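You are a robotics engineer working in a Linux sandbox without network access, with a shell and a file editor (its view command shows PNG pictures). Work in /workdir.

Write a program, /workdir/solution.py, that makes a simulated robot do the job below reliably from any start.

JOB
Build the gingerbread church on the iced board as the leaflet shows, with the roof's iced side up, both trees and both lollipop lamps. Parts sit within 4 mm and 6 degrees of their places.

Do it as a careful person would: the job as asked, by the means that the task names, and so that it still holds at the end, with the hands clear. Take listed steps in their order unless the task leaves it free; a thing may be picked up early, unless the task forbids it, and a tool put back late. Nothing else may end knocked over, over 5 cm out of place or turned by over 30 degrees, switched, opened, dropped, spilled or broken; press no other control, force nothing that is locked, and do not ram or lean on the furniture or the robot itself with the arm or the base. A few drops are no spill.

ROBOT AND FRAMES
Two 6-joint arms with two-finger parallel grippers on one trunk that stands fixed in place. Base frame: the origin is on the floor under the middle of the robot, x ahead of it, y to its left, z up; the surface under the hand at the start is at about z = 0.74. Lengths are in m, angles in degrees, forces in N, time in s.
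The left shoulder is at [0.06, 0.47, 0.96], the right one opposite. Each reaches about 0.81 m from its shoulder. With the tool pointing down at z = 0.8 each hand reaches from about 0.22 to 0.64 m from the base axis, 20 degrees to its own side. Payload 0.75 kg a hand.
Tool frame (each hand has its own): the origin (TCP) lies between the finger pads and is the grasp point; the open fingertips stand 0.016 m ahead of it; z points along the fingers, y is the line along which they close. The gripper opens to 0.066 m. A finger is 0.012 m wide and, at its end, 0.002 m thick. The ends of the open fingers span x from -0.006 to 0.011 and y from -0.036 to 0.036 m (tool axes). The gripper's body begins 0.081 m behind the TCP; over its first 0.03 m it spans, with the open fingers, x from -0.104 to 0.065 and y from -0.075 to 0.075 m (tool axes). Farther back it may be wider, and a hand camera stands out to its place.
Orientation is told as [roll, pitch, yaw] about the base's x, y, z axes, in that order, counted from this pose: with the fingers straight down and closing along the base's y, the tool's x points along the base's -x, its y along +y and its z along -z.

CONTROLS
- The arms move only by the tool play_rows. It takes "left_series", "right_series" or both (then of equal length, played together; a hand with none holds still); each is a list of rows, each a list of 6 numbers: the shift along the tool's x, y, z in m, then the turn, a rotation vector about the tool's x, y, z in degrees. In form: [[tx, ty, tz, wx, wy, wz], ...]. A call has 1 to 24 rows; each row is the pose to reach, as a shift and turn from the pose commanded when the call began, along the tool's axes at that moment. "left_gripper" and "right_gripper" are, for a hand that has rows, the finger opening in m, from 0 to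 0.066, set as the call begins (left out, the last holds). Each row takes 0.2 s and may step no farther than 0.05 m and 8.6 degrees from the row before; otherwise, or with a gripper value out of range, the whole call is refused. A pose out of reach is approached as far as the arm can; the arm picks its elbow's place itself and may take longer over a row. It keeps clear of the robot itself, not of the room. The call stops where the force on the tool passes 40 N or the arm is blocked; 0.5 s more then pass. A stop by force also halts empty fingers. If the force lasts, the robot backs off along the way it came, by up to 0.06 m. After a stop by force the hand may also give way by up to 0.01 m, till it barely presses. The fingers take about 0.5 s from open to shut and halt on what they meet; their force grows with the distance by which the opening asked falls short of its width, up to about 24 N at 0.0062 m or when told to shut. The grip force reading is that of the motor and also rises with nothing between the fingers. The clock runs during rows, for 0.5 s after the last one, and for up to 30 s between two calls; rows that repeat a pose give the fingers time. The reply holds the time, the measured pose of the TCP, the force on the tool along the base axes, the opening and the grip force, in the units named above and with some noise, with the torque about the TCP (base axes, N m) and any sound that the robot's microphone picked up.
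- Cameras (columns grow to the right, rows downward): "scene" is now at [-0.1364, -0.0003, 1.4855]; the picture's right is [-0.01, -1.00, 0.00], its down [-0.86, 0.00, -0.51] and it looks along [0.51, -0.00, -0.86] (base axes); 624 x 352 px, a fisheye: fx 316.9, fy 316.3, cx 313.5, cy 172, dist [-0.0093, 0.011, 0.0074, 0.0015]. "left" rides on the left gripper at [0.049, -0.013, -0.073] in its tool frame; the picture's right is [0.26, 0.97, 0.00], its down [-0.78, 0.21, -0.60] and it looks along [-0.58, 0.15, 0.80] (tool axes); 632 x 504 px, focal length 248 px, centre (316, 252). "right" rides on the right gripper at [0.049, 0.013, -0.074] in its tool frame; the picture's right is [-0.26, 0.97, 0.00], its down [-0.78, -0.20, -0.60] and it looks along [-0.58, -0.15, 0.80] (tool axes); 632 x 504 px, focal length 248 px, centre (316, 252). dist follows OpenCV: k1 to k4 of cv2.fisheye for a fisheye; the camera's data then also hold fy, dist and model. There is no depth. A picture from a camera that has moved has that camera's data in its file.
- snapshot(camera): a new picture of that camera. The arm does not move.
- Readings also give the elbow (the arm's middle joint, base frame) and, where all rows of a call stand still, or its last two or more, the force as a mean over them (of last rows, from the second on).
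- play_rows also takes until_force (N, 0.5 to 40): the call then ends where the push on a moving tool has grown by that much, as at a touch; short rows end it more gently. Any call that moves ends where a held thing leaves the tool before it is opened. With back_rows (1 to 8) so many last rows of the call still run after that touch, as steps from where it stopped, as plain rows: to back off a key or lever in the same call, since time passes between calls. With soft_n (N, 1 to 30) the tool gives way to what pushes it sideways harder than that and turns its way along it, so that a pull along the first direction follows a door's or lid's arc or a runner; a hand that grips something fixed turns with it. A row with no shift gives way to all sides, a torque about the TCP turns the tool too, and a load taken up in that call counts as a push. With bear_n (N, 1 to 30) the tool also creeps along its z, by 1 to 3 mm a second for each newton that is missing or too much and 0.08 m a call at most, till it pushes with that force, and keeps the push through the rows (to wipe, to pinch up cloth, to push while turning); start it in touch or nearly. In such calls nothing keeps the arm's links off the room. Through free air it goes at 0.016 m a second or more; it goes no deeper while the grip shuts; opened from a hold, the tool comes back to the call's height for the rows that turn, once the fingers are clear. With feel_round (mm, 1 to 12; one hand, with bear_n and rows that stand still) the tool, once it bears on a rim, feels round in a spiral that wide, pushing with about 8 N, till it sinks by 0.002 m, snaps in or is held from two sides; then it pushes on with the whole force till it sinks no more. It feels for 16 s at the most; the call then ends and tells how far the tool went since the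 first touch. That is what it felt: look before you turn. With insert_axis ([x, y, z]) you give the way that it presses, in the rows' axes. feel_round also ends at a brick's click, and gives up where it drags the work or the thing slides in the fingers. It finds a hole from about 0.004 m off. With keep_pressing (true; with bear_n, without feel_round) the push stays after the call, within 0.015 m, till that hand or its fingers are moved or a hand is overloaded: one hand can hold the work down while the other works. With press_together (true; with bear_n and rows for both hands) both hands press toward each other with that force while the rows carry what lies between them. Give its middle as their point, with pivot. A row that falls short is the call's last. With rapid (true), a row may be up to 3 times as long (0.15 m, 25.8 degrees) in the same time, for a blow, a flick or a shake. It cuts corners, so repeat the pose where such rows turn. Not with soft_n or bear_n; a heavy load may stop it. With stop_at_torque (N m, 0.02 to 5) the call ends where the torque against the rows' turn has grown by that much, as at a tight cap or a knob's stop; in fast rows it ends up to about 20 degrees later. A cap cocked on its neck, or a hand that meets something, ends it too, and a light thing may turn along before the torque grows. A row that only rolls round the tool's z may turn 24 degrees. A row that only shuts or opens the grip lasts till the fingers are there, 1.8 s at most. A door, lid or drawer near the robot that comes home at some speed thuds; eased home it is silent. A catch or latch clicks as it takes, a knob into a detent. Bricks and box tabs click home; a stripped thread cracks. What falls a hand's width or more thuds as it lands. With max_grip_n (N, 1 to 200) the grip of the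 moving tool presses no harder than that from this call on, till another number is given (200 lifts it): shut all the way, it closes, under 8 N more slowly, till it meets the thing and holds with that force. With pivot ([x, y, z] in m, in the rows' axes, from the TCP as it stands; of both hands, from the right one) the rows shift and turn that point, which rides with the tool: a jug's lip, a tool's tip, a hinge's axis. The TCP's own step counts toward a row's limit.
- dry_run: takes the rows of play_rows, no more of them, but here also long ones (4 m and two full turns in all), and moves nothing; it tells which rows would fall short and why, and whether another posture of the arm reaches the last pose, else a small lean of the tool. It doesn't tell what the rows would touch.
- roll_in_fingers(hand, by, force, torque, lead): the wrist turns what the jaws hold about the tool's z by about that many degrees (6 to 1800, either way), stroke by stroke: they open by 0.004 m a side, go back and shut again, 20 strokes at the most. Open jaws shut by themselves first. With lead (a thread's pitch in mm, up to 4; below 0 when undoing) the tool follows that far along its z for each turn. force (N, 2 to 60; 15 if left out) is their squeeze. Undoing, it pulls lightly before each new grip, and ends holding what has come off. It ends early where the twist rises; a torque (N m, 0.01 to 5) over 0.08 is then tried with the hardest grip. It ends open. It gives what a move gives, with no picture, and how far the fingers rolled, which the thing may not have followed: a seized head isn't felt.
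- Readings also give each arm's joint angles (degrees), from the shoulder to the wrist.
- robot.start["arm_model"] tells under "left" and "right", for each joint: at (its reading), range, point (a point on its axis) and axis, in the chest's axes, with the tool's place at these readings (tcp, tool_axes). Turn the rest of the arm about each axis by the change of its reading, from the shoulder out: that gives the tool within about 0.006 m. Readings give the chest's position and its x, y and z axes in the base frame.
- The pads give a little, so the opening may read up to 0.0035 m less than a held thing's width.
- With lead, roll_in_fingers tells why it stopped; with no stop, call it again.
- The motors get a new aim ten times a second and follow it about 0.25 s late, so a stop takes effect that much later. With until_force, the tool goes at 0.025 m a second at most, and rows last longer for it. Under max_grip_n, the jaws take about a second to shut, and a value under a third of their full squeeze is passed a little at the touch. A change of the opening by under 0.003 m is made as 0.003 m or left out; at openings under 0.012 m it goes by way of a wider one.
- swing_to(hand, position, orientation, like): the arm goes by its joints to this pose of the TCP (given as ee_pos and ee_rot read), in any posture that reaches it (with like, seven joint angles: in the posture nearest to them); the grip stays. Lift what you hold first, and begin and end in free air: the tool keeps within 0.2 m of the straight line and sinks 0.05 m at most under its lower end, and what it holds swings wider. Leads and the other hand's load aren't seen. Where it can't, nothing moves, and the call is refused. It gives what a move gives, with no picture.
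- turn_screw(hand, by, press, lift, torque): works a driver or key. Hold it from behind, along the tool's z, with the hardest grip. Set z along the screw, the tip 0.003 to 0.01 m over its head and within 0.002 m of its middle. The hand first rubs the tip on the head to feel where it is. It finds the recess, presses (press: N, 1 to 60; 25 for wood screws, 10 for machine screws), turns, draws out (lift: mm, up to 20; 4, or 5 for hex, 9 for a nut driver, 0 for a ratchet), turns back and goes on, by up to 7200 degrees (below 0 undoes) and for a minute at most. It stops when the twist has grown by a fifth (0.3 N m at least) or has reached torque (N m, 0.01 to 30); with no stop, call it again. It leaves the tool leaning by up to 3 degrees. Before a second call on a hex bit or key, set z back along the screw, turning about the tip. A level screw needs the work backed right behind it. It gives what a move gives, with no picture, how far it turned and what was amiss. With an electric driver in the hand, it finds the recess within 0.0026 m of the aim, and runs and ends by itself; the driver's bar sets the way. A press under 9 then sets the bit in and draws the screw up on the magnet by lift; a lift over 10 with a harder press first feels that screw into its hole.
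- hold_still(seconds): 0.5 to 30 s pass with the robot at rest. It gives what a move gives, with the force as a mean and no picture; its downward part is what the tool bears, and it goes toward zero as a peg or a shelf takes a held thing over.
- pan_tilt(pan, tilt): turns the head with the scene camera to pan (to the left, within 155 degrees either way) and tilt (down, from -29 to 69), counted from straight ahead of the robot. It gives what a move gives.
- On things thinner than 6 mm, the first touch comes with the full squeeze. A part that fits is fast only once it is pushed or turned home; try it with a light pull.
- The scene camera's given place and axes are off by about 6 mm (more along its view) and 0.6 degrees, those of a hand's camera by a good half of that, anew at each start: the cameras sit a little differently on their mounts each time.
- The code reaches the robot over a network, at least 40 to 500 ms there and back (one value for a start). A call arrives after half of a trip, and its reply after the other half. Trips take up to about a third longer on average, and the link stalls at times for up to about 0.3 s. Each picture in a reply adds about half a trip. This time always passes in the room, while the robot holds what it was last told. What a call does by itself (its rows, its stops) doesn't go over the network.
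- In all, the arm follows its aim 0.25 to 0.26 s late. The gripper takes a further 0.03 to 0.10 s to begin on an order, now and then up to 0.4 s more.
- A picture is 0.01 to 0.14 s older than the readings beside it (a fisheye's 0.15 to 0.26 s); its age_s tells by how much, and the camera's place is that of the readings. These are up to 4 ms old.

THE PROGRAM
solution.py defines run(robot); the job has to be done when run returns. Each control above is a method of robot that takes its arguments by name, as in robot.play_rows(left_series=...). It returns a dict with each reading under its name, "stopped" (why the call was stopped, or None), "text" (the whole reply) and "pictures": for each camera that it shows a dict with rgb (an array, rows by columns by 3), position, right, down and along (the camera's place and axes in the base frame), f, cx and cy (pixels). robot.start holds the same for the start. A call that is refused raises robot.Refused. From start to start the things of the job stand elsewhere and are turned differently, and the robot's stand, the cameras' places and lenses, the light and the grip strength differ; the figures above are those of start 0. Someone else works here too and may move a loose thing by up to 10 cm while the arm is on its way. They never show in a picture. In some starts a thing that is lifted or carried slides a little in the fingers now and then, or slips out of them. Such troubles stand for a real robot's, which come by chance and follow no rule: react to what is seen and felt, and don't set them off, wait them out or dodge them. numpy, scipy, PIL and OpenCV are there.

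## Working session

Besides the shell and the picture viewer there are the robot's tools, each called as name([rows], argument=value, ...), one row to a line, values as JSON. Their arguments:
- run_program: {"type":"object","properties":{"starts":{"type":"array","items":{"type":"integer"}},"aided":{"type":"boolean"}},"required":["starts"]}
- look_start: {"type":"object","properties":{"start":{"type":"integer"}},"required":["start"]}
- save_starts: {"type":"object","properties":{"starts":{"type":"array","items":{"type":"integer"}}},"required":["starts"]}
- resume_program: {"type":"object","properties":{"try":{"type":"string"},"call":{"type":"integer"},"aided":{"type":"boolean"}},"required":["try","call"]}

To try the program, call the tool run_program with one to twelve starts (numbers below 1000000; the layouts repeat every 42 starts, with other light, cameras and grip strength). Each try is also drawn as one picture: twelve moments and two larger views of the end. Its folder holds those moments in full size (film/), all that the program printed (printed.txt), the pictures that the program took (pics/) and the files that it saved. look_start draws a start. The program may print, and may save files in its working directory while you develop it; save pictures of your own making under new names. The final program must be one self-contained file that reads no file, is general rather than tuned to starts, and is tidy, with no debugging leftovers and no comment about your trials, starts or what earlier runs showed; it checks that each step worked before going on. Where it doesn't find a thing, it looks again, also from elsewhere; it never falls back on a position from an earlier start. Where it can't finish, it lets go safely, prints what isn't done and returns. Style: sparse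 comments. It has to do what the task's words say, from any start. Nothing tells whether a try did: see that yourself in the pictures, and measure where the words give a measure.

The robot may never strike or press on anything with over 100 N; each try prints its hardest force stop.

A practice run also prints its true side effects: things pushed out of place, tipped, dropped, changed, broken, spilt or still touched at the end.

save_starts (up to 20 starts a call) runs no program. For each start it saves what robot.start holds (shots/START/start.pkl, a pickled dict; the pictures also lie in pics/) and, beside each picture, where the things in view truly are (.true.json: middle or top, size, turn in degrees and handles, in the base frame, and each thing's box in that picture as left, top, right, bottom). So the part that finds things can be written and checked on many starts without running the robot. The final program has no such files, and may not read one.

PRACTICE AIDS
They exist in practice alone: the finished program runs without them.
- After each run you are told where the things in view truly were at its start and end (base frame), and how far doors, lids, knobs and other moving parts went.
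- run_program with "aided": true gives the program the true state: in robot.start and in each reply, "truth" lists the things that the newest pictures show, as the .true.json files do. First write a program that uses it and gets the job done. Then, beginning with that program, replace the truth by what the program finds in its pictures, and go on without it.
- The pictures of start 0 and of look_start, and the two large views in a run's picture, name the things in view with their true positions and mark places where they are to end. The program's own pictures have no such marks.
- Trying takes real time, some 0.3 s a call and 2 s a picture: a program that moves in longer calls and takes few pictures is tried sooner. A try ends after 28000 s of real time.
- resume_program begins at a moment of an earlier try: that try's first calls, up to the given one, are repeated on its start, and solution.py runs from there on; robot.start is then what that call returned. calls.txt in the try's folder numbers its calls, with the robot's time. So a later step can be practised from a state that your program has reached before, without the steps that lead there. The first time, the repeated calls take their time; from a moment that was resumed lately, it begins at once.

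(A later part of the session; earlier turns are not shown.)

```bash
cd /workdir && ls && wc -l src/*.py
```

```text
an.py
build.py
cal.py
carve.py
dbg.py
dev.py
errfit.py
exp.py
explore_lib.py
fake.py
fr.py
geo.py
geo_set.py
lg.sh
mk.py
pics
r2.py
r3.py
r4.py
rect.py
runs
sfm.py
sh.py
shots
solution.py
src
st.py
start0
t1.py
t2.py
t3.py
t4.py
t5.py
t6.py
tmp
tools.py
  279 src/a_base.py
  120 src/b_shapes.py
  163 src/c_edges.py
   60 src/d_kin.py
  215 src/e_world.py
  148 src/f_hand.py
   92 src/g_routes.py
  186 src/h_sight.py
  280 src/i_plan.py
  303 src/j_work.py
 1846 total
```

```bash
cd /workdir && cat src/a_base.py src/b_shapes.py
```

```text
"""Builds the gingerbread church: model-based vision, a two-arm grasp planner and a joint-space servo."""
import contextlib
import functools
import itertools

import cv2
import numpy as np
from scipy.sparse.csgraph import shortest_path
from scipy.spatial.transform import Rotation

DEG, MM = np.pi / 180, 1e-3
EYE = np.eye(4)
SIDES = ('left', 'right')
TABLE = 0.74


class Failed(Exception):
    """A step did not work."""


# ---------------------------------------------------------------- poses

def shift(x=0.0, y=0.0, z=0.0):
    """Translation, in mm."""
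    T = np.eye(4)
    T[:3, 3] = x * MM, y * MM, z * MM
    return T


def turn(axis, degrees):
    i, j = {'x': (1, 2), 'y': (2, 0), 'z': (0, 1)}[axis]
    T = np.eye(4)
    T[i, i] = T[j, j] = np.cos(degrees * DEG)
    T[j, i] = np.sin(degrees * DEG)
    T[i, j] = -T[j, i]
    return T


def pose(R, p):
    T = np.eye(4)
    T[:3, :3], T[:3, 3] = R, p
    return T


def moved(T, offset):
    return pose(T[:3, :3], T[:3, 3] + offset)


def inv(T):
    return pose(T[:3, :3].T, -T[:3, :3].T @ T[:3, 3])


def expm(d):
    return pose(cv2.Rodrigues(np.array(d[:3], float))[0], d[3:])


def logm(T):
    return np.r_[Rotation.from_matrix(T[:3, :3]).as_rotvec(), T[:3, 3]]


def apply(T, X):
    return X @ T[:3, :3].T + T[:3, 3]


def norm(v):
    return np.linalg.norm(v, axis=-1)


def unit(v):
    return v / np.maximum(norm(v), 1e-12)[..., None]


def dot(a, b):
    return np.einsum('...i,...i', a, b)


def share(weights):
    return np.divide(weights, np.sum(weights))


def adjoint(T):
    """Maps a twist (turn, shift) in the frame T to the base frame."""
    A = np.zeros((6, 6))
    A[:3, :3] = A[3:, 3:] = T[:3, :3]
    A[3:, :3] = np.cross(T[:3, 3], T[:3, :3].T).T
    return A


def apart(A, B):
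    """Distance in mm and angle in degrees between two poses."""
    cosine = (np.sum(A[:3, :3] * B[:3, :3]) - 1) / 2
    return norm(A[:3, 3] - B[:3, 3]) / MM, np.arccos(np.clip(cosine, -1, 1)) / DEG


def heading(T):
    return np.arctan2(T[1, 0], T[0, 0]) / DEG


# ---------------------------------------------------------------- shapes

BROWN, GREEN, WHITE, YELLOW, WAFFLE, BLUE, WOOD, BLACK, RED, ANY = range(10)
SMOOTH, SHARP = 0, 1
PLANES = 14


class Shape:
    """Convex solids (for sight lines and clearance) and sample points on their edges. Built in mm."""

    def __init__(self):
        self.samples, self.solids = [], []

    def add_solid(self, normals, corners, hue, at):
        normals, corners = unit(np.array(normals, float)) @ at[:3, :3].T, apply(at, np.array(corners) * MM)
        planes = np.c_[normals, (corners @ normals.T).max(0)]
        middle = (corners.min(0) + corners.max(0)) / 2
        self.solids.append((np.resize(planes, (PLANES, 4)), np.r_[middle, norm(corners - middle).max()], hue, corners))

    def add_samples(self, points, along, n1, n2, hue, kind, at, bevel=0.0):
        vectors = [np.broadcast_to(v, points.shape) @ at[:3, :3].T for v in (along, n1, n2)]
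        self.samples.append(np.c_[apply(at, points * MM), *vectors, np.tile([bevel * MM, hue, kind], (len(points), 1))])

    def add_edge(self, a, b, n1, n2, hue, at, bevel=0.0, step=2.0):
        a, b, n1, n2 = (np.array(v, float) for v in (a, b, n1, n2))
        count = int((norm(b - a) - 0.73) / step)
        if count:
            inset = bevel * (n1 + n2) / max(1 + n1 @ n2, 0.3)
            points = a + np.outer((np.arange(count) + 0.8) / (count + 0.6), b - a) - inset
            self.add_samples(points, unit(b - a), n1, n2, hue, SHARP, at, bevel)

    def plate(self, outline, thick, hue, at=EYE, bevel=0.4, step=2.0):
        """A counter-clockwise outline in x and z, extruded along y."""
        P = np.insert(np.array(outline, float), 1, 0, axis=1)
        Q = np.roll(P, -1, 0)
        out = unit(np.cross([0, 1, 0], Q - P))
        half = np.array([0, thick / 2, 0])
        for k in range(len(P)):
            for s in (1, -1):
                self.add_edge(P[k] + s * half, Q[k] + s * half, out[k], (0, s, 0), hue, at, bevel, step)
            if np.cross(out[k - 1], out[k])[1] < -0.3:
                self.add_edge(P[k] - half, P[k] + half, out[k - 1], out[k], hue, at, bevel, step / 2)
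        levels = np.unique(P[:, 2].round(2))
        for low, high in zip(levels, levels[1:]):
            ks = [k for k in range(len(P)) if (P[k, 2] - (low + high) / 2) * (Q[k, 2] - (low + high) / 2) < 0]
            ends = {k: [P[k] + (Q[k] - P[k]) * (z - P[k, 2]) / (Q[k, 2] - P[k, 2]) for z in (low, high)] for k in ks}
            ks.sort(key=lambda k: ends[k][0][0] + ends[k][1][0])
            for a, b in zip(ks[::2], ks[1::2]):
                normals = [out[a], out[b], (0, 1, 0), (0, -1, 0), (0, 0, 1), (0, 0, -1)]
                self.add_solid(normals, [c + s * half for c in ends[a] + ends[b] for s in (1, -1)], hue, at)
        return self

    def box(self, size, hue, at=EYE, **more):
        """Stands on the origin of `at`."""
        x, y, z = size
        return self.plate([(-x / 2, 0), (x / 2, 0), (x / 2, z), (-x / 2, z)], y, hue, at, **more)

    def taper(self, sections, hue, at=EYE):
        """Solids between rectangles (z, x0, x1, y0, y1), without edge samples."""
        for a, b in zip(sections, sections[1:]):
            dz, dx0, dx1, dy0, dy1 = np.subtract(b, a) / (b[0] - a[0])
            normals = [(-1, 0, dx0), (1, 0, -dx1), (0, -1, dy0), (0, 1, -dy1), (0, 0, 1), (0, 0, -1)]
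            self.add_solid(normals, [(x, y, s[0]) for s in (a, b) for x in s[1:3] for y in s[3:]], hue, at)
        return self

    def lathe(self, profile, hue, at=EYE, step=2.0, solid=True):
        """Points (radius, z), from the bottom outward and up, spun about z."""
        P = np.array(profile, float)
        d = np.diff(P, axis=0)
        out = unit(np.c_[d[:, 1], -d[:, 0]])

        def spun(r, z, count):
            a = np.arange(count) * 2 * np.pi / count
            return np.c_[r * np.cos(a), r * np.sin(a), np.full(count, z)]

        for k in range(len(d)):
            if abs(out[k, 0]) > 0.1:
                count = max(1, int(norm(d[k]) / step + 0.03))
                for t in (np.arange(count) + 0.5) / count:
                    n = spun(*out[k], 24)
                    self.add_samples(spun(*(P[k] + t * d[k]), 24), n, n, n, hue, SMOOTH, at)
            if solid and d[k, 1] > 0:
                corners = np.r_[spun(*P[k], 12), spun(*P[k + 1], 12)]
                self.add_solid(np.r_[spun(*out[k], 24)[1::2], [(0, 0, 1), (0, 0, -1)]], corners, hue, at)
            if k and out[k - 1, 0] * out[k, 1] - out[k - 1, 1] * out[k, 0] > 0.45:
                count = max(12, int(2 * np.pi * P[k, 0] / step))
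                along = np.cross([0, 0, 1], spun(1, 0, count))
                self.add_samples(spun(*P[k], count), along, spun(*out[k - 1], count), spun(*out[k], count), hue, SHARP, at)
        return self

    def bead(self, radii, hue, at):
        k = np.arange(130) + 0.5
        z = 1 - k / 65
        ball = np.c_[np.sqrt(1 - z * z) * np.cos(2.39996 * k), np.sqrt(1 - z * z) * np.sin(2.39996 * k), z]
        n = unit(ball / radii)
        self.add_samples(ball * radii, n, n, n, hue, SMOOTH, at)
        normals = np.r_[np.eye(3), -np.eye(3), list(itertools.product((1, -1), repeat=3))] / radii
        self.add_solid(normals, ball * radii * 0.88, hue, at)
        return self

    def done(self):
        self.planes, self.balls, self.solid_hue = (np.array([s[k] for s in self.solids]) for k in range(3))
        self.corners = np.concatenate([s[3] for s in self.solids])
        S = np.concatenate(self.samples) if self.samples else np.zeros((0, 15))
        S = S[self.distance(S[:, :3]) + S[:, 12] > -0.15 * MM]
        self.points, self.along, self.n1, self.n2 = S[:, 0:3], S[:, 3:6], S[:, 6:9], S[:, 9:12]
        self.bevel, self.hue, self.kind = S[:, 12], S[:, 13].astype(int), S[:, 14].astype(int)
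        self.middle = (self.corners.min(0) + self.corners.max(0)) / 2
        self.radius = norm(self.corners - self.middle).max()
        grid = 12 * MM * np.stack(np.meshgrid(range(-6, 7), range(-3, 4), range(11)), -1).reshape(-1, 3)
        sparse = self.points[np.unique((self.points / (4 * MM)).round(), axis=0, return_index=True)[1]]
        self.skin = np.insert(np.r_[sparse, grid[self.distance(grid) < -MM]], 3, 0, axis=1)
        rng = np.random.default_rng(0)
        k = rng.choice(len(self.balls), 80, p=share(self.balls[:, 3]))
        self.core = np.array([rng.dirichlet(np.full(len(self.solids[j][3]), 0.2)) @ self.solids[j][3] for j in k])
        self.core_hue = self.solid_hue[k]
        return self

    def distance(self, X, reach=12 * MM):
        """Signed distance of points from the solids (never overestimated), capped at `reach`."""
        result = np.broadcast_to(reach, len(X)).copy()
        if len(X):
            centres, radii = self.balls[:, :3], self.balls[:, 3]
            k = np.nonzero(norm(centres - np.clip(centres, X.min(0), X.max(0))) < radii + result.max())[0]
            near = dot(X, X)[:, None] - 2 * X @ centres[k].T + dot(centres[k], centres[k])
            i, j = np.nonzero(near < (radii[k] + result[:, None]) ** 2)
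            planes = self.planes[k[j]]
            np.minimum.at(result, i, (np.einsum('ijk,ik->ij', planes[..., :3], X[i]) - planes[..., 3]).max(1, initial=-1))
        return result

    def clearance(self, skin, T=EYE, reach=25):
        """The least distance in mm between the solids and a skin at the pose T."""
        return (self.distance(apply(T, skin[:, :3]), reach * MM + skin[:, 3]) - skin[:, 3]).min() / MM


class Obstacles(Shape):
    """The solids of several placed shapes."""

    def __init__(self, placed):
        super().__init__()
        planes = [s.planes[..., :3] @ T[:3, :3].T for s, T in placed]
        self.planes = np.concatenate([np.dstack([n, s.planes[..., 3] + n @ T[:3, 3]]) for n, (s, T) in zip(planes, placed)])
        self.balls = np.concatenate([placed_skin(s.balls, T) for s, T in placed])


def placed_skin(skin, T):
    return np.c_[apply(T, skin[:, :3]), skin[:, 3]]


class Scenery:
    """Shapes at given poses, as seen from one eye point."""

    def __init__(self, placed, eye):
        self.placed = placed
        self.normals = np.concatenate([s.planes[..., :3] @ T[:3, :3].T for s, T in placed]).astype(np.float32)
        self.heights = np.concatenate([s.planes[..., 3] - s.planes[..., :3] @ apply(inv(T), eye) for s, T in placed])
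        self.heights = self.heights.astype(np.float32)
        self.centres = np.concatenate([apply(T, s.balls[:, :3]) for s, T in placed]) - eye
        radii = np.concatenate([s.balls[:, 3] for s, _ in placed])
        tangent = dot(self.centres, self.centres) - radii ** 2
        self.cone = np.where(tangent > 0, np.sqrt(np.abs(tangent)), -9).astype(np.float32)
        self.hue = np.r_[np.concatenate([s.solid_hue for s, _ in placed]), ANY]
        self.backdrop = (radii > 150 * MM) & (self.hue[:-1] != BLACK)
        self.owner = np.r_[np.concatenate([np.full(len(s.balls), k) for k, (s, _) in enumerate(placed)]), -1]

    def owner_of(self, shape, T):
        return next((k for k, (s, at) in enumerate(self.placed) if s is shape and np.allclose(at, T)), -2)

    def cast(self, rays):
        """Depth and index of the first solid along each unit ray (-1 for none). Slabs hide nothing that lies on them."""
        rays = rays.astype(np.float32)
        i, j = np.nonzero(rays @ self.centres.T.astype(np.float32) > self.cone)
        rate = dot(self.normals[j], rays[i, None])
        t = self.heights[j] / np.where(rate == 0, 1e-9, rate)
        enter, leave = np.where(rate < 0, t, -9).max(1, initial=-9), np.where(rate < 0, 9, t).min(1, initial=9)
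        hit = np.nonzero((enter < leave) & (enter > 0))[0]
        enter += 30 * MM * self.backdrop[j]
        hit = hit[np.argsort(-enter[hit])]
        depth, solid = np.full(len(rays), 9.0), np.full(len(rays), -1)
        depth[i[hit]], solid[i[hit]] = enter[hit], j[hit]
        return depth, solid


# ---------------------------------------------------------------- the kit (mm; plates stand on their origin, along x)

def mirrored(half):
    return half + [(-x, z) for x, z in half[::-1] if x]


def cookie(half, hue=BROWN):
    return Shape().plate(mirrored(half), 5.85, hue).done()


TIERS = [(25.9, 0), (25.9, 9.5), (18, 26), (21.8, 26), (13.4, 44), (16.4, 44)]
GABLE_U, NAVE_U, TOWER_U, AXIS_V = (-8.9, 101.1), 46.1, -73.9, 31.3
TREE_U, LAMP_U, FRONT_V = (21.1, 99.1), (-108.9, -50.9), -66.7
RACK_PITCH = (0, 66, 134, 200)


def board_shape():
    s = Shape().box((280, 215, 10), BLUE, shift(z=-10))
    s.samples = []
    channels = [(shift(u, AXIS_V) @ turn('z', 90), np.arange(-4, 5) * 7.08, 66.7) for u in GABLE_U]
    channels += [(shift(TOWER_U + u, AXIS_V) @ turn('z', 90), np.arange(-1.5, 2) * 6.9, 37.75) for u in (-20, 20)]
    channels += [(shift(u, FRONT_V), (-18.3, -10.7, 10.7, 18.3), 29.7) for u in TREE_U]
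    for (at, beads, stop), e in itertools.product(channels, (1, -1)):
        s.bead((3.1, 5.15, 6), WHITE, at @ shift(e * stop, 0, 1.9))
        for x in beads:
            s.bead((4.67, 3.14, 6.1), WHITE, at @ shift(x, e * 6.6, 1.7))
    for u in LAMP_U:
        s.lathe([(9, 0), (9, 12.7), (4, 12.7)], WHITE, shift(u, FRONT_V))
    return s.done()


def tray_shape(x0, x1, y0, y1, racks, holders, cradles=()):
    s = Shape().box((x1 - x0, y1 - y0, 8), WOOD, shift((x0 + x1) / 2, (y0 + y1) / 2, -8))
    s.samples = []
    for (x, y, height), e in itertools.product(racks, (1, -1)):
        s.box((44.5, 5.6, height), WOOD, shift(x, y + e * 6.6), step=3)
    for x, y, radius, height in holders:
        s.lathe([(radius, 0), (radius, height), (4, height)], WOOD, shift(x, y))
    for x, y in cradles:
        s.box((8, 24, 12), WOOD, shift(x, y), step=30)
    return s.done()


def cap_shape():
    s = Shape().box((58, 58, 5), BROWN).box((32, 32, 6), BROWN, shift(z=-6))
    a = np.linspace(-45, 225, 19) * DEG
    s.lathe(np.c_[23.5 + 3.3 * np.cos(a), 8.3 + 4.7 * np.sin(a)], WHITE, solid=False)
    for k in range(12):
        corners = list(itertools.product((-2.2, 2.2), (-6, 6), (5, 11)))
        s.add_solid(np.r_[np.eye(3), -np.eye(3)], corners, WHITE, turn('z', 30 * k) @ shift(23.2))
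    return s.done()


SHAPES = {
    'gable': cookie([(63, 0), (63, 61.7), (60.5, 64.2), (54.3, 57.6), (43.7, 68), (43.7, 33.6), (36.3, 33.6), (36.3, 75.5),
                     (0, 111.8)]),
    'nave wall': cookie([(51.3, 0), (51.3, 34.5), (58.7, 34.5), (58.7, 0), (69.9, 0), (69.9, 65.8)]),
    'lower tower wall': cookie([(33.9, 0), (33.9, 124.9), (23.7, 124.9), (23.7, 62), (16.3, 62), (16.3, 124.9)]),
    'upper tower wall': cookie([(16.3, 0), (16.3, 63), (23.7, 63), (23.7, 0), (33.9, 0), (33.9, 124.9)]),
    'roof panel': cookie([(72.9, 0), (72.9, 73.9)]),
    'lower tree half': cookie(TIERS + [(8, 61.7), (3.7, 61.7), (3.7, 33.6)], GREEN),
    'upper tree half': cookie([(3.7, 34.5), (3.7, 0)] + TIERS + [(0, 73.7)], GREEN),
    'cap': cap_shape(),
    'candy cane': Shape().lathe([(0, -65), (5.9, -65), (5.9, 65), (0, 65)], RED).done(),
    'spire': Shape().lathe([(0, 0), (19.6, 0), (19.6, 12.5), (8.8, 67.5)], WAFFLE)
                    .lathe([(0, 67.5), (8.5, 67.5), (8.5, 80.5), (4, 80.5)], WHITE).done(),
    'cross': Shape().plate(mirrored([(4.1, 0), (4.1, 19.3), (13.8, 19.3), (13.8, 27.6), (4.1, 27.6), (4.1, 37.7)]), 6.3,
                           YELLOW, step=1.5).done(),
    'lollipop': Shape().lathe([(0, 0), (2.05, 0), (2.05, 48)], WHITE)
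                       .lathe([(0, 48), (4.9, 48), (8.9, 52), (8.9, 64), (4, 69), (0, 69)], YELLOW, step=1.5).done(),
    'board': board_shape(),
    'left tray': tray_shape(-247, 79.6, -30, 230, [(0, y, 11.3) for y in RACK_PITCH] + [(-170, y, 11.3) for y in (134, 200)],
                            [(-210, 0, 10, 20), (-145, 0, 10, 20)], [(-215, 66), (-125, 66)]),
    'right tray': tray_shape(-280, 44.6, -230, 30, [(x, -y, h) for y in RACK_PITCH for x, h in ((0, 20.3), (-115, 11.4))],
                             [(-230, -185, 9.5, 12)]),
}


# ---------------------------------------------------------------- the robot (mm; sections z, x0, x1, y0, y1)

FINGER = [(-76, -20, 20, 5, 29), (-52, -28, 31, 5, 29), (-40, -25, 22, 3, 27), (0, -8, 12, 0, 9), (15.7, -1.5, 8.5, 0, 2.6)]
PALM = [[(-112, -23, 23, -77, 77), (-73, -23, 23, -77, 77)], [(-96, 23, 66, -17, 17), (-76, 23, 66, -17, 17)],
        [(-140, -116, -20, -32, 32), (-90, -104, -20, -28, 28)], [(-205, -32, 32, -32, 32), (-112, -50, 36, -34, 34)]]


def robot_part(*stacks):
    """A shape with a skin of points (x, y, z, padding) for clearance checks, denser toward the fingertips."""
    s, skin = Shape(), []
    for sections in stacks:
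        s.taper(sections, BLACK)
        z, table = sections[-1][0], np.array(sections, float)
        while z >= sections[0][0]:
            gap = 4.5 if -12 < z < 20 else 9 if -70 < z < 20 else 20
            x0, x1, y0, y1 = (np.interp(z, table[:, 0], table[:, k]) for k in range(1, 5))
            xs, ys = (np.linspace(a, b, int(np.ceil((b - a) / gap)) + 1) for a, b in ((x0, x1), (y0, y1)))
            skin += [(x, y, z, 0.45 * (gap - 4.5)) for x in xs for y in ys if x in (x0, x1) or y in (y0, y1) or z == table[-1, 0]]
            z -= gap
    s.done().skin = np.array(skin) * MM
    return s


def link_part(start, end, radius):
    s = Shape().taper([(p[1], p[0] - radius, p[0] + radius, -radius, radius) for p in (start, end)], BLACK).done()
    s.skin = np.array([(x, 0, z, 1.25 * radius) for x, z in np.linspace(start, end, 9)]) * MM
    return s


FINGERS = robot_part(FINGER), robot_part([(z, x0, x1, -y1, -y0) for z, x0, x1, y0, y1 in FINGER])
PALM_SHAPE, UPPER_ARM_SHAPE, FOREARM_SHAPE = robot_part(*PALM), link_part((0, 0), (10, 320), 32), link_part((0, -10), (0, 315), 30)


def gripper(tool, opening):
    return [(PALM_SHAPE, tool), (FINGERS[0], tool @ shift(y=opening / 2)), (FINGERS[1], tool @ shift(y=-opening / 2))]


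@functools.cache
def gripper_skin(opening):
    return np.concatenate([placed_skin(s.skin, T) for s, T in gripper(EYE, opening)])
```

```bash
cd /workdir && cat src/c_edges.py src/d_kin.py src/e_world.py
```

```text
# ---------------------------------------------------------------- edges in a picture

# Per hue: log(red/green) and log(blue/green), their spreads, and the correlation between them.
CHROMA = np.array([[0.53, -0.42, 0.10, 0.17, -0.6], [-0.40, -0.62, 0.18, 0.17, 0.0], [0.055, -0.095, 0.04, 0.055, -0.7],
                   [0.31, -1.65, 0.08, 0.45, -0.3], [0.42, -0.80, 0.055, 0.13, -0.6], [-0.06, 0.03, 0.03, 0.04, -0.6],
                   [0.21, -0.36, 0.045, 0.09, -0.8], [0.12, -0.16, 0.15, 0.15, 0.0], [1.00, -0.12, 0.30, 0.15, 0.0],
                   [0.00, 0.00, 9.00, 9.00, 0.0]], np.float32)
WOOD_RGB = np.array([172.0, 142, 102.5])


def likeness(rgb, hue):
    """How well colours match a hue, from 0 to 1."""
    L = np.log(rgb + 6)
    c = CHROMA[hue]
    u, v = (L[..., 0] - L[..., 1] - c[..., 0]) / c[..., 2], (L[..., 2] - L[..., 1] - c[..., 1]) / c[..., 3]
    miss = (u * u - 2 * c[..., 4] * u * v + v * v) / (1 - c[..., 4] ** 2)
    top = np.maximum(np.maximum(rgb[..., 0], rgb[..., 1]), rgb[..., 2])
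    return np.where(hue == BLACK, np.clip((95 - top) / 35, 0, 1), np.clip((top - 18) / 25, 0, 1)) / (1 + (miss / 5) ** 2)


def stripes(hue):
    return [hue, np.where(hue == RED, WHITE, hue)] if np.any(hue == RED) else [hue]


class Picture:
    """A colour-balanced pinhole picture; a fisheye's is straightened."""

    def __init__(self, data, gains):
        rgb = data['rgb'].astype(np.float32) * gains.astype(np.float32)
        self.f, self.centre = data['f'], np.array([data['cx'], data['cy']]) - 0.5
        if data.get('model') == 'fisheye':
            lens = np.array([[self.f, 0, self.centre[0]], [0, data['fy'], self.centre[1]], [0, 0, 1]])
            self.f, self.centre = 380.0, np.array([480.0, 240.0])
            flat = np.array([[self.f, 0, self.centre[0]], [0, self.f, self.centre[1]], [0, 0, 1]])
            maps = cv2.fisheye.initUndistortRectifyMap(lens, np.array(data['dist']), np.eye(3), flat, (960, 480), cv2.CV_32F)
            rgb = cv2.remap(rgb, *maps, cv2.INTER_LINEAR)
        self.rgb = cv2.GaussianBlur(rgb, (0, 0), 0.7)
        self.size = np.array(self.rgb.shape[1::-1])
        self.maps = {}

    def balance(self, camera):
        """The gains that give the table top its usual colour."""
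        top = np.stack(np.meshgrid(np.arange(0.3, 0.65, 0.006), np.arange(-0.45, 0.55, 0.006), [TABLE]), -1)
        pixels = self.pixels(camera, top.reshape(-1, 3))
        L = np.log(self.colours(pixels[:, None])[self.shows(pixels), 0] + 6)
        L, wood = L[L.max(1) > 4.4], np.log(WOOD_RGB + 6)
        found = wood
        for radius in (0.2, 0.12, 0.08, 0.06):
            off = L - found
            near = np.hypot(1.5 * (off[:, 0] - off[:, 1]), off[:, 2] - off[:, 1]) < radius
            if near.sum() < 200:
                return np.ones(3)
            found = np.median(L[near] - L[near, 1:2], axis=0) + np.median(L[near, 1])
        return WOOD_RGB / (np.exp(found) - 6)

    def pixels(self, camera, X):
        Y = apply(inv(camera), X)
        return Y[..., :2] / np.maximum(Y[..., 2:], 1e-3) * self.f + self.centre

    def rays(self, camera, pixels):
        return unit(np.insert((pixels - self.centre) / self.f, 2, 1, axis=-1)) @ camera[:3, :3].T

    def shows(self, pixels, border=5):
        return ((pixels > border) & (pixels < self.size - border)).all(-1)

    def colours(self, pixels):
        return cv2.remap(self.rgb, pixels.astype(np.float32), None, cv2.INTER_LINEAR, borderMode=cv2.BORDER_REPLICATE)

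    def hue_map(self, hue, blur=0):
        if (hue, blur) not in self.maps:
            self.maps[hue, blur] = (cv2.GaussianBlur(self.hue_map(hue), (0, 0), blur) if blur else
                                    np.max([likeness(self.rgb, h) for h in stripes(hue)], axis=0).astype(np.float32))
        return self.maps[hue, blur]

    def hue_at(self, pixels, hues, blur):
        """Likeness to the hues (one per column) at the pixels."""
        result = np.zeros(pixels.shape[:2], np.float32)
        for hue in set(hues.tolist()):
            at = np.ascontiguousarray(pixels[:, hues == hue], np.float32)
            result[:, hues == hue] = cv2.remap(self.hue_map(hue, blur), at, None, cv2.INTER_LINEAR)
        return result

    def sweep(self, camera, points, hues, T, spans, steps, blur):
        """Slides and turns coloured points over a level grid (x, y, yaw) around the pose T; returns the best fit."""
        x, y, yaws = (np.arange(-(span // step), span // step + 1) * step for span, step in zip(spans, steps))
        slides = np.stack(np.meshgrid(x, y, [0]), -1).reshape(-1, 3) * MM
        best = -1, T
        for yaw in yaws:
            turned = pose((turn('z', yaw) @ T)[:3, :3], T[:3, 3])
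            scores = self.hue_at(self.pixels(camera, apply(turned, points) + slides[:, None]), hues, blur).mean(1)
            if scores.max() > best[0]:
                best = scores.max(), moved(turned, slides[scores.argmax()])
        return best


class Outline:
    """The edge samples of one placed shape that a camera should see, with the hues expected beside them."""

    def __init__(self, shape, T, picture, camera, scenery):
        eye, R = apply(inv(T), camera[:3, 3]), T[:3, :3]
        sight = unit(shape.points - eye)
        f1, f2 = dot(shape.n1, sight), dot(shape.n2, sight)
        sharp = shape.kind == SHARP
        crease = sharp & (np.maximum(f1, f2) < -0.02)
        k = np.nonzero(np.where(sharp, np.minimum(f1, f2) < 0, np.abs(f1) < 0.131))[0]
        sight, sharp, crease, bulge = sight[k], sharp[k, None], crease[k], unit(shape.n1[k] + shape.n2[k])
        across = np.where(sharp, np.cross(shape.along[k], sight), bulge - sight * f1[k, None])
        facing = norm(across) > 0.2
        across = unit(across) * np.where(dot(across, bulge) < 0, -1, 1)[:, None]
        X = apply(T, shape.points[k] + shape.bevel[k, None] * np.where(crease[:, None], bulge, across))
        across = across @ R.T
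        pixels = picture.pixels(camera, X)
        normal = across @ camera[:3, :2]
        scale = picture.f / np.maximum((X - camera[:3, 3]) @ camera[:3, 2], 1e-3) / norm(normal)
        normal = unit(normal)
        ok = np.nonzero(facing & picture.shows(pixels))[0]
        cell = np.c_[pixels[ok] / 2.5, normal[ok] * 1.2].round().astype(int) @ [1, 300, 90000, 450000]
        ok = ok[np.unique(cell, return_index=True)[1]]
        self.in_view = len(ok)
        offsets = np.array([0, -2.2, 2.2, -4, 4])[:, None, None]
        depth, solid = scenery.cast(picture.rays(camera, pixels[ok] + offsets * normal[ok]).reshape(-1, 3))
        depth, hues = depth.reshape(5, -1) - norm(X[ok] - camera[:3, 3]), scenery.hue[solid].reshape(5, -1)
        owner = scenery.owner[solid].reshape(5, -1)
        hidden = (depth < -1.5 * MM) & (owner != scenery.owner_of(shape, T))
        clear = (depth[0] > -1.5 * MM) & ~hidden[:3].any(0) & ~(hidden & (hues == BLACK)).any(0)
        clear &= ~crease[ok] | (hues[1] == hues[2])
        ok = ok[clear]
        self.index, self.X, self.across, self.scale = k[ok], X[ok], across[ok], scale[ok]
        self.pixels, self.normal, self.crease = pixels[ok], normal[ok], crease[ok]
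        self.hue = shape.hue[self.index]
        self.behind = np.where(self.crease, self.hue, hues[2, clear])
        self.jacobian = np.c_[np.cross(self.X, self.across), self.across] * self.scale[:, None]
        # Samples on one straight edge share their error, so they count for less.
        off_line = np.abs(self.normal @ self.pixels.T - dot(self.normal, self.pixels)[:, None])
        alike = ((self.normal @ self.normal.T > 0.97) & (off_line < 1.2)).sum(1)
        self.trust = np.where(self.crease, 0.3, 1) / (1 + 0.12 * alike)

    def search(self, picture, span):
        """Finds colour steps along each normal: their offsets in pixels and how well they fit."""
        steps = np.arange(-span - 2, span + 3)
        C = picture.colours(self.pixels[:, None] + steps[:, None] * self.normal[:, None])
        slope = norm(C[:, 2:] - C[:, :-2])
        before, peak, after = slope[:, :-2], slope[:, 1:-1], slope[:, 2:]
        self.offsets = steps[2:-2] + np.clip(0.5 * (before - after) / np.minimum(before - 2 * peak + after, -1e-6), -0.5, 0.5)
        contrast = np.maximum(peak - 4, 0) / (norm(C[:, 2:-2]) + 30)
        like = np.array([likeness(C, hue[:, None]) for hue in stripes(self.hue)])
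        inside, outside, distinct = like[..., :-4], like[..., 4:], (self.behind != self.hue)[:, None]
        fit = np.max((0.03 + inside) * np.where(distinct, 1.05 - outside, 0.05 + 0.5 * outside), axis=0)
        fit *= 1.02 - likeness(C[:, 4:], BLACK) * (self.behind != BLACK)[:, None]
        self.plausible = ~distinct[:, 0] * np.maximum(inside[0, :, span], likeness(C[:, span], BLACK))
        self.scores = ((peak > before) & (peak >= after)) * contrast / (contrast + 0.06) * fit

    def match(self, predicted, sigma):
        """Soft assignment: the offset each sample should move by, and its weight."""
        W = self.scores * np.exp(-0.5 * ((self.offsets - predicted[:, None]) / np.reshape(sigma, (-1, 1))) ** 2)
        total = W.sum(1) + 1e-9
        return (W * self.offsets).sum(1) / total, total / (total + 0.12)

    def quality(self):
        """How much of the outline was found, from 0 to 1; an edge before its own hue need not show."""
        return np.average(np.maximum(self.weight, 0.5 * self.plausible), weights=np.where(self.behind == self.hue, 0.25, 1))


# ---------------------------------------------------------------- arm kinematics

SHOULDER = {'left': np.array([0.06, 0.47, 0.96]), 'right': np.array([0.06, -0.47, 0.96])}
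READING_SIGN = {'left': np.array([-1, 1, 1, -1, 1, -1]), 'right': np.ones(6)}
LOWEST, HIGHEST = np.array([-150, -95, 20, -168, 12, -168]) * DEG, np.array([150, 66, 172, 168, 121, 168]) * DEG
UPPER_ARM, BEND, FOREARM, WRIST = np.hypot(0.05955, 0.3), np.arctan2(0.05955, 0.3), 0.3, 0.1997
DOWN = np.diag([-1.0, 1, -1, 1])


def links(side, q):
    """The frame of each joint; the last one is the tool."""
    a = q / DEG
    waist = moved(turn('z', a[0]), SHOULDER[side])
    shoulder = waist @ turn('y', a[1])
    elbow = shoulder @ shift(59.55, 0, 300) @ turn('y', a[2])
    roll = elbow @ shift(z=FOREARM / MM) @ turn('z', a[3])
    wrist = roll @ turn('y', a[4])
    return waist, shoulder, elbow, roll, wrist, wrist @ turn('z', a[5]) @ shift(z=WRIST / MM)


def forward(side, q):
    return links(side, q)[-1]


def joint_twists(side, q):
    return np.array([adjoint(T)[:, k] for T, k in zip(links(side, q), (2, 1, 1, 2, 1, 2))]).T


def weight_torques(side, q):
    """What the weights of upper arm, forearm and hand put on each joint, in kg m."""
    frames, twists = links(side, q), joint_twists(side, q)
    masses = (1, 0.8, (0.03, 0, 0.2)), (2, 0.8, (0, 0, 0.17)), (5, 1, (-0.015, 0, -0.11))
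    return sum(mass * (np.arange(6) <= k) * (np.cross(twists[:3].T, apply(frames[k], np.array(at)))[:, 2] + twists[5])
               for k, mass, at in masses)


def inverse(side, T):
    """Joint angles for tool poses (any leading shape), and the margin in degrees to the nearest limit."""
    w = T[..., :3, 3] - WRIST * T[..., :3, 2] - SHOULDER[side]
    waist = np.arctan2(w[..., 1], w[..., 0])
    cosine = (dot(w, w) - UPPER_ARM ** 2 - FOREARM ** 2) / (2 * UPPER_ARM * FOREARM)
    fold = np.arccos(np.clip(cosine, -1, 1))
    slope = np.arctan2(norm(w[..., :2]), w[..., 2]) - np.arctan2(FOREARM * np.sin(fold), UPPER_ARM + FOREARM * np.cos(fold))
    c, s, cp, sp = np.cos(waist), np.sin(waist), np.cos(slope + fold), np.sin(slope + fold)
    M = np.stack([c * cp, s * cp, -sp, -s, c, 0 * c, c * sp, s * sp, cp], -1).reshape(c.shape + (3, 3)) @ T[..., :3, :3]
    q = np.stack([waist, slope - BEND, fold + BEND, np.arctan2(M[..., 1, 2], M[..., 0, 2]),
                  np.arccos(np.clip(M[..., 2, 2], -1, 1)), np.arctan2(M[..., 2, 1], -M[..., 2, 0])], -1)
    return q, np.minimum(q - LOWEST, HIGHEST - q).min(-1) / DEG - 100 * np.maximum(cosine - 1, 0)


def read_tool(reply, side):
    roll, pitch, yaw = reply[side + '_ee_rot']
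    return moved(turn('z', yaw) @ turn('y', pitch) @ turn('x', roll) @ DOWN, reply[side + '_ee_pos'])


def read_camera(data):
    u, _, v = np.linalg.svd(np.array([data['right'], data['down'], data['along']]).T)
    return pose(u @ v, data['position'])


# ---------------------------------------------------------------- the estimate of where everything is

def spread(degrees, mm):
    return np.r_[np.ones(3) * degrees * DEG, np.ones(3) * mm * MM]


def level(degrees, mm, tilt=0.05, height=0.1):
    """The spread of a thing that rests on a level top."""
    return spread((tilt, tilt, degrees), (mm, mm, height))


class Body:
    """Something with a pose relative to its parent, and six places in the world's covariance."""

    def __init__(self, world, kind, parent, local, sigma, shape=None):
        self.kind, self.parent, self.local, self.shape = kind, parent, local, shape or SHAPES.get(kind)
        self.slot = slice(6 * len(world.bodies), 6 * len(world.bodies) + 6)
        self.known, self.fit, self.seen, self.strikes = True, 0.0, 0, 0
        world.bodies.append(self)
        world.P = np.pad(world.P, (0, 6))
        world.loosen(self, sigma)

    @property
    def pose(self):
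        return self.parent.pose @ self.local if self.parent else self.local

    @property
    def middle(self):
        return apply(self.pose, self.shape.middle)

    def twists(self):
        return adjoint(self.pose)

    def nudged(self, local, step):
        return local @ expm(step)


class Joints(Body):
    """The tool pose as read, corrected by an offset per joint (kept in `local`)."""

    def __init__(self, world, side):
        super().__init__(world, 'joints', None, np.zeros(6), np.repeat([0.9, 3.5], 3) * DEG)
        self.side, self.q = side, np.zeros(6)

    @property
    def pose(self):
        return forward(self.side, self.q + self.local)

    def twists(self):
        return joint_twists(self.side, self.q + self.local)

    def nudged(self, local, step):
        return local + step


class World:
    """A Kalman filter over all poses, updated by fitting the shapes' edges to pictures."""

    MODEL_ERROR, FAIR, GOOD = spread(0.08, 0.12), 0.35, 0.5

    def __init__(self):
        self.bodies, self.hands, self.P = [], [], np.zeros((0, 0))

    def loosen(self, body, sigma, frame=None):
        """Adds a spread, given in the body's own axes or in those of the pose `frame`."""
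        A = np.diag(sigma) if frame is None else adjoint(inv(body.pose) @ frame) * sigma
        self.P[body.slot, body.slot] += A @ A.T

    def save(self):
        return self.P.copy(), [(b.parent, b.local, b.known) for b in self.bodies]

    def load(self, saved):
        self.P = saved[0].copy()
        for b, state in zip(self.bodies, saved[1]):
            b.parent, b.local, b.known = state

    def attach(self, body, parent, T, sigma, frame=None):
        """Forgets what was known of the body and puts it at the pose T."""
        body.parent, body.local, body.known = parent, inv(parent.pose) @ T if parent else T, True
        self.P[body.slot], self.P[:, body.slot] = 0, 0
        self.loosen(body, sigma, frame)

    def fade(self, body, keep, sigma):
        body.local = expm(keep * logm(body.local))
        self.P[body.slot] *= keep
        self.P[:, body.slot] *= keep
        self.loosen(body, sigma * np.sqrt(1 - keep ** 2))

    def jacobian(self, body):
        J = np.zeros((6, len(self.P)))
        while body:
            J[:, body.slot], body = body.twists(), body.parent
        return J

    def covariance(self, body, seen_from):
        """Of the body's pose relative to another body, in its own axes."""
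        J = adjoint(inv(body.pose)) @ (self.jacobian(body) - self.jacobian(seen_from))
        return J @ self.P @ J.T

    def placed(self, without=()):
        return [(b.shape, b.pose) for b in self.bodies if b.shape and b.known and b not in without]

    def scenery(self, eye):
        robot = [(s, T) for hand in self.hands for s, T in hand.placed() if s is not PALM_SHAPE or apart(T, eye)[0] > 120]
        return Scenery(self.placed() + robot, eye[:3, 3])

    def outlines(self, picture, camera, bodies, span):
        eye = camera.pose
        scenery = self.scenery(eye)
        found = {b: Outline(b.shape, b.pose, picture, eye, scenery) for b in bodies}
        found = {b: o for b, o in found.items() if len(o.hue) >= 10}
        for o in found.values() if span else ():
            o.search(picture, span)
        return found

    def doubt(self, body, camera, outline):
        """How far, in pixels, the outline may lie from where it is expected."""
        J = outline.jacobian @ (self.jacobian(body) - self.jacobian(camera))
        return np.percentile(np.sqrt(np.abs(dot(J @ self.P, J))), 90)

    def absorb(self, picture, camera, bodies):
        """Updates by the sure bodies first, then by the others, leaving out those that don't fit."""
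        for b in self.bodies:
            b.fit, b.seen = 0.0, 0
        waiting = [b for b in bodies if b.known]
        while found := self.outlines(picture, camera, waiting, 0):
            sure, saved = [b for b, o in found.items() if self.doubt(b, camera, o) < 3.5], self.save()
            group, least = (sure, self.FAIR) if sure else (list(found), self.GOOD - 0.05)
            guess = None if sure else self.coarse_step(picture, camera, group)
            while group:
                self.update(picture, camera, group, guess=guess)
                if all(b.fit > least for b in group):
                    break
                self.load(saved)
                group = [b for b in group if b.fit > least]
            waiting = [b for b in found if b not in (sure or group or found)]

    def agreement(self):
        """How well the last picture fitted as a whole."""
        return sum(b.fit * b.seen for b in self.bodies) / (sum(b.seen for b in self.bodies) + 10)

    def refit(self, picture, camera, body, sigma, frame):
        """Looks farther afield for a body that doesn't fit; keeps the result only if it is clearly better."""
        saved, before = self.save(), (body.fit, body.seen)
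        for scale in (0.4, 1, 2):
            self.loosen(body, scale * sigma, frame)
            self.update(picture, camera, [body], guess=self.coarse_step(picture, camera, [body]))
            if body.fit > max(self.GOOD, before[0] + 0.12) and body.seen > 0.5 * before[1]:
                return
            self.load(saved)
        body.fit, body.seen = before

    def update(self, picture, camera, bodies, spans=(7, 3), guess=None):
        """Fits the bodies' edges; `guess` is a first step for the whole state. Returns the outlines used."""
        before = [b.local for b in self.bodies]
        step, P, found = np.zeros(len(self.P)) if guess is None else guess, self.P, {}
        for span in spans:
            self.restore(before, step)
            found = self.outlines(picture, camera, bodies, span)
            if not found:
                break
            G = np.concatenate([self.jacobian(b) - self.jacobian(camera) for b in found])
            prior, start = G @ self.P @ G.T, (G @ step).reshape(-1, 6)
            blocks = [slice(6 * k, 6 * k + 6) for k in range(len(found))]
            widths = []
            for (b, o), k in zip(found.items(), blocks):
                A = adjoint(moved(EYE, b.middle)) * self.MODEL_ERROR
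                prior[k, k] += A @ A.T
                widths.append(np.clip(1.5 * np.sqrt(dot(o.jacobian @ prior[k, k], o.jacobian)), 0.9, span / 2))
            twist = start
            for relax in (1, 1, 0.7, 0.5, 0.35, 0.2, 0) if span > 3 else (1, 0.5, 0, 0):
                H, g = np.zeros_like(prior), np.zeros(len(prior))
                for (b, o), k, width, t, t0 in zip(found.items(), blocks, widths, twist, start):
                    sigma = 0.9 + relax * (width - 0.9)
                    target, o.weight = o.match(o.jacobian @ (t - t0), sigma)
                    weighted = o.jacobian.T * (o.weight * o.trust / sigma ** 2)
                    H[k, k], g[k] = weighted @ o.jacobian, weighted @ (target + o.jacobian @ t0)
                gain = np.linalg.solve(np.eye(len(g)) + H @ prior, np.c_[g, H])
                twist = (prior @ gain[:, 0]).reshape(-1, 6)
            PG = self.P @ G.T
            step, P = PG @ gain[:, 0], self.P - PG @ gain[:, 1:] @ PG.T
        self.restore(before, step)
        self.P = (P + P.T) / 2
        for b in bodies:
            b.fit, b.seen = (found[b].quality(), len(found[b].hue)) if b in found else (0.0, 0)
        return found

    def restore(self, locals_, step):
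        for b, local in zip(self.bodies, locals_):
            b.local = b.nudged(local, step[b.slot])

    def coarse_step(self, picture, camera, bodies):
        """Draws states from the spread and homes in on those in which the outlines have their hues inside only."""
        found, rng = self.outlines(picture, camera, bodies, 0), np.random.default_rng(0)
        samples = [(b, o, k) for b, o in found.items() for k in np.nonzero(o.behind != o.hue)[0]]
        if len(samples) < 10:
            return None
        samples = [samples[k] for k in rng.choice(len(samples), 260, p=share([len(o.hue) ** -0.5 for _, o, _ in samples]))]
        X, normal, hue = (np.array([getattr(o, name)[k] for _, o, k in samples]) for name in ('X', 'normal', 'hue'))
        values, vectors = np.linalg.eigh(self.P)
        root = vectors * np.sqrt(np.maximum(values, 0))
        twists = {b: ((self.jacobian(b) - self.jacobian(camera)) @ root).T for b in found}
        moves = np.concatenate([np.cross(twists[b][:, :3], o.X[k]) + twists[b][:, 3:] for b, o, k in samples], axis=1)
        modes = np.linalg.eigh(moves @ moves.T)[1][:, -min(6 * len(found), 9):].T
        moves, best = (modes @ moves).astype(np.float32), np.zeros((1, len(modes)))
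        wide = int(np.clip(max(self.doubt(b, camera, o) for b, o in found.items()) / 5, 2.5, 6))
        for scale, blur, count in ((1.2, wide + 0.5, 700 * wide), (0.4, wide + 0.5, 400 * wide), (0.25, 2.5, 800),
                                   (0.15, 1.5, 600), (0.08, 1.5, 400), (0.05, 1, 300)):
            z = np.r_[best, best[rng.integers(len(best), size=count)] + scale * rng.standard_normal((count, len(modes)))]
            pixels, out = picture.pixels(camera.pose, X + (z @ moves).reshape(len(z), -1, 3)), (1 + 0.6 * blur) * normal
            score = picture.hue_at(pixels - out, hue, blur) - picture.hue_at(pixels + out, hue, blur)
            best = z[np.argsort(0.002 * dot(z, z) - score.mean(1))[:12]]
        return root @ (best[0] @ modes)
```

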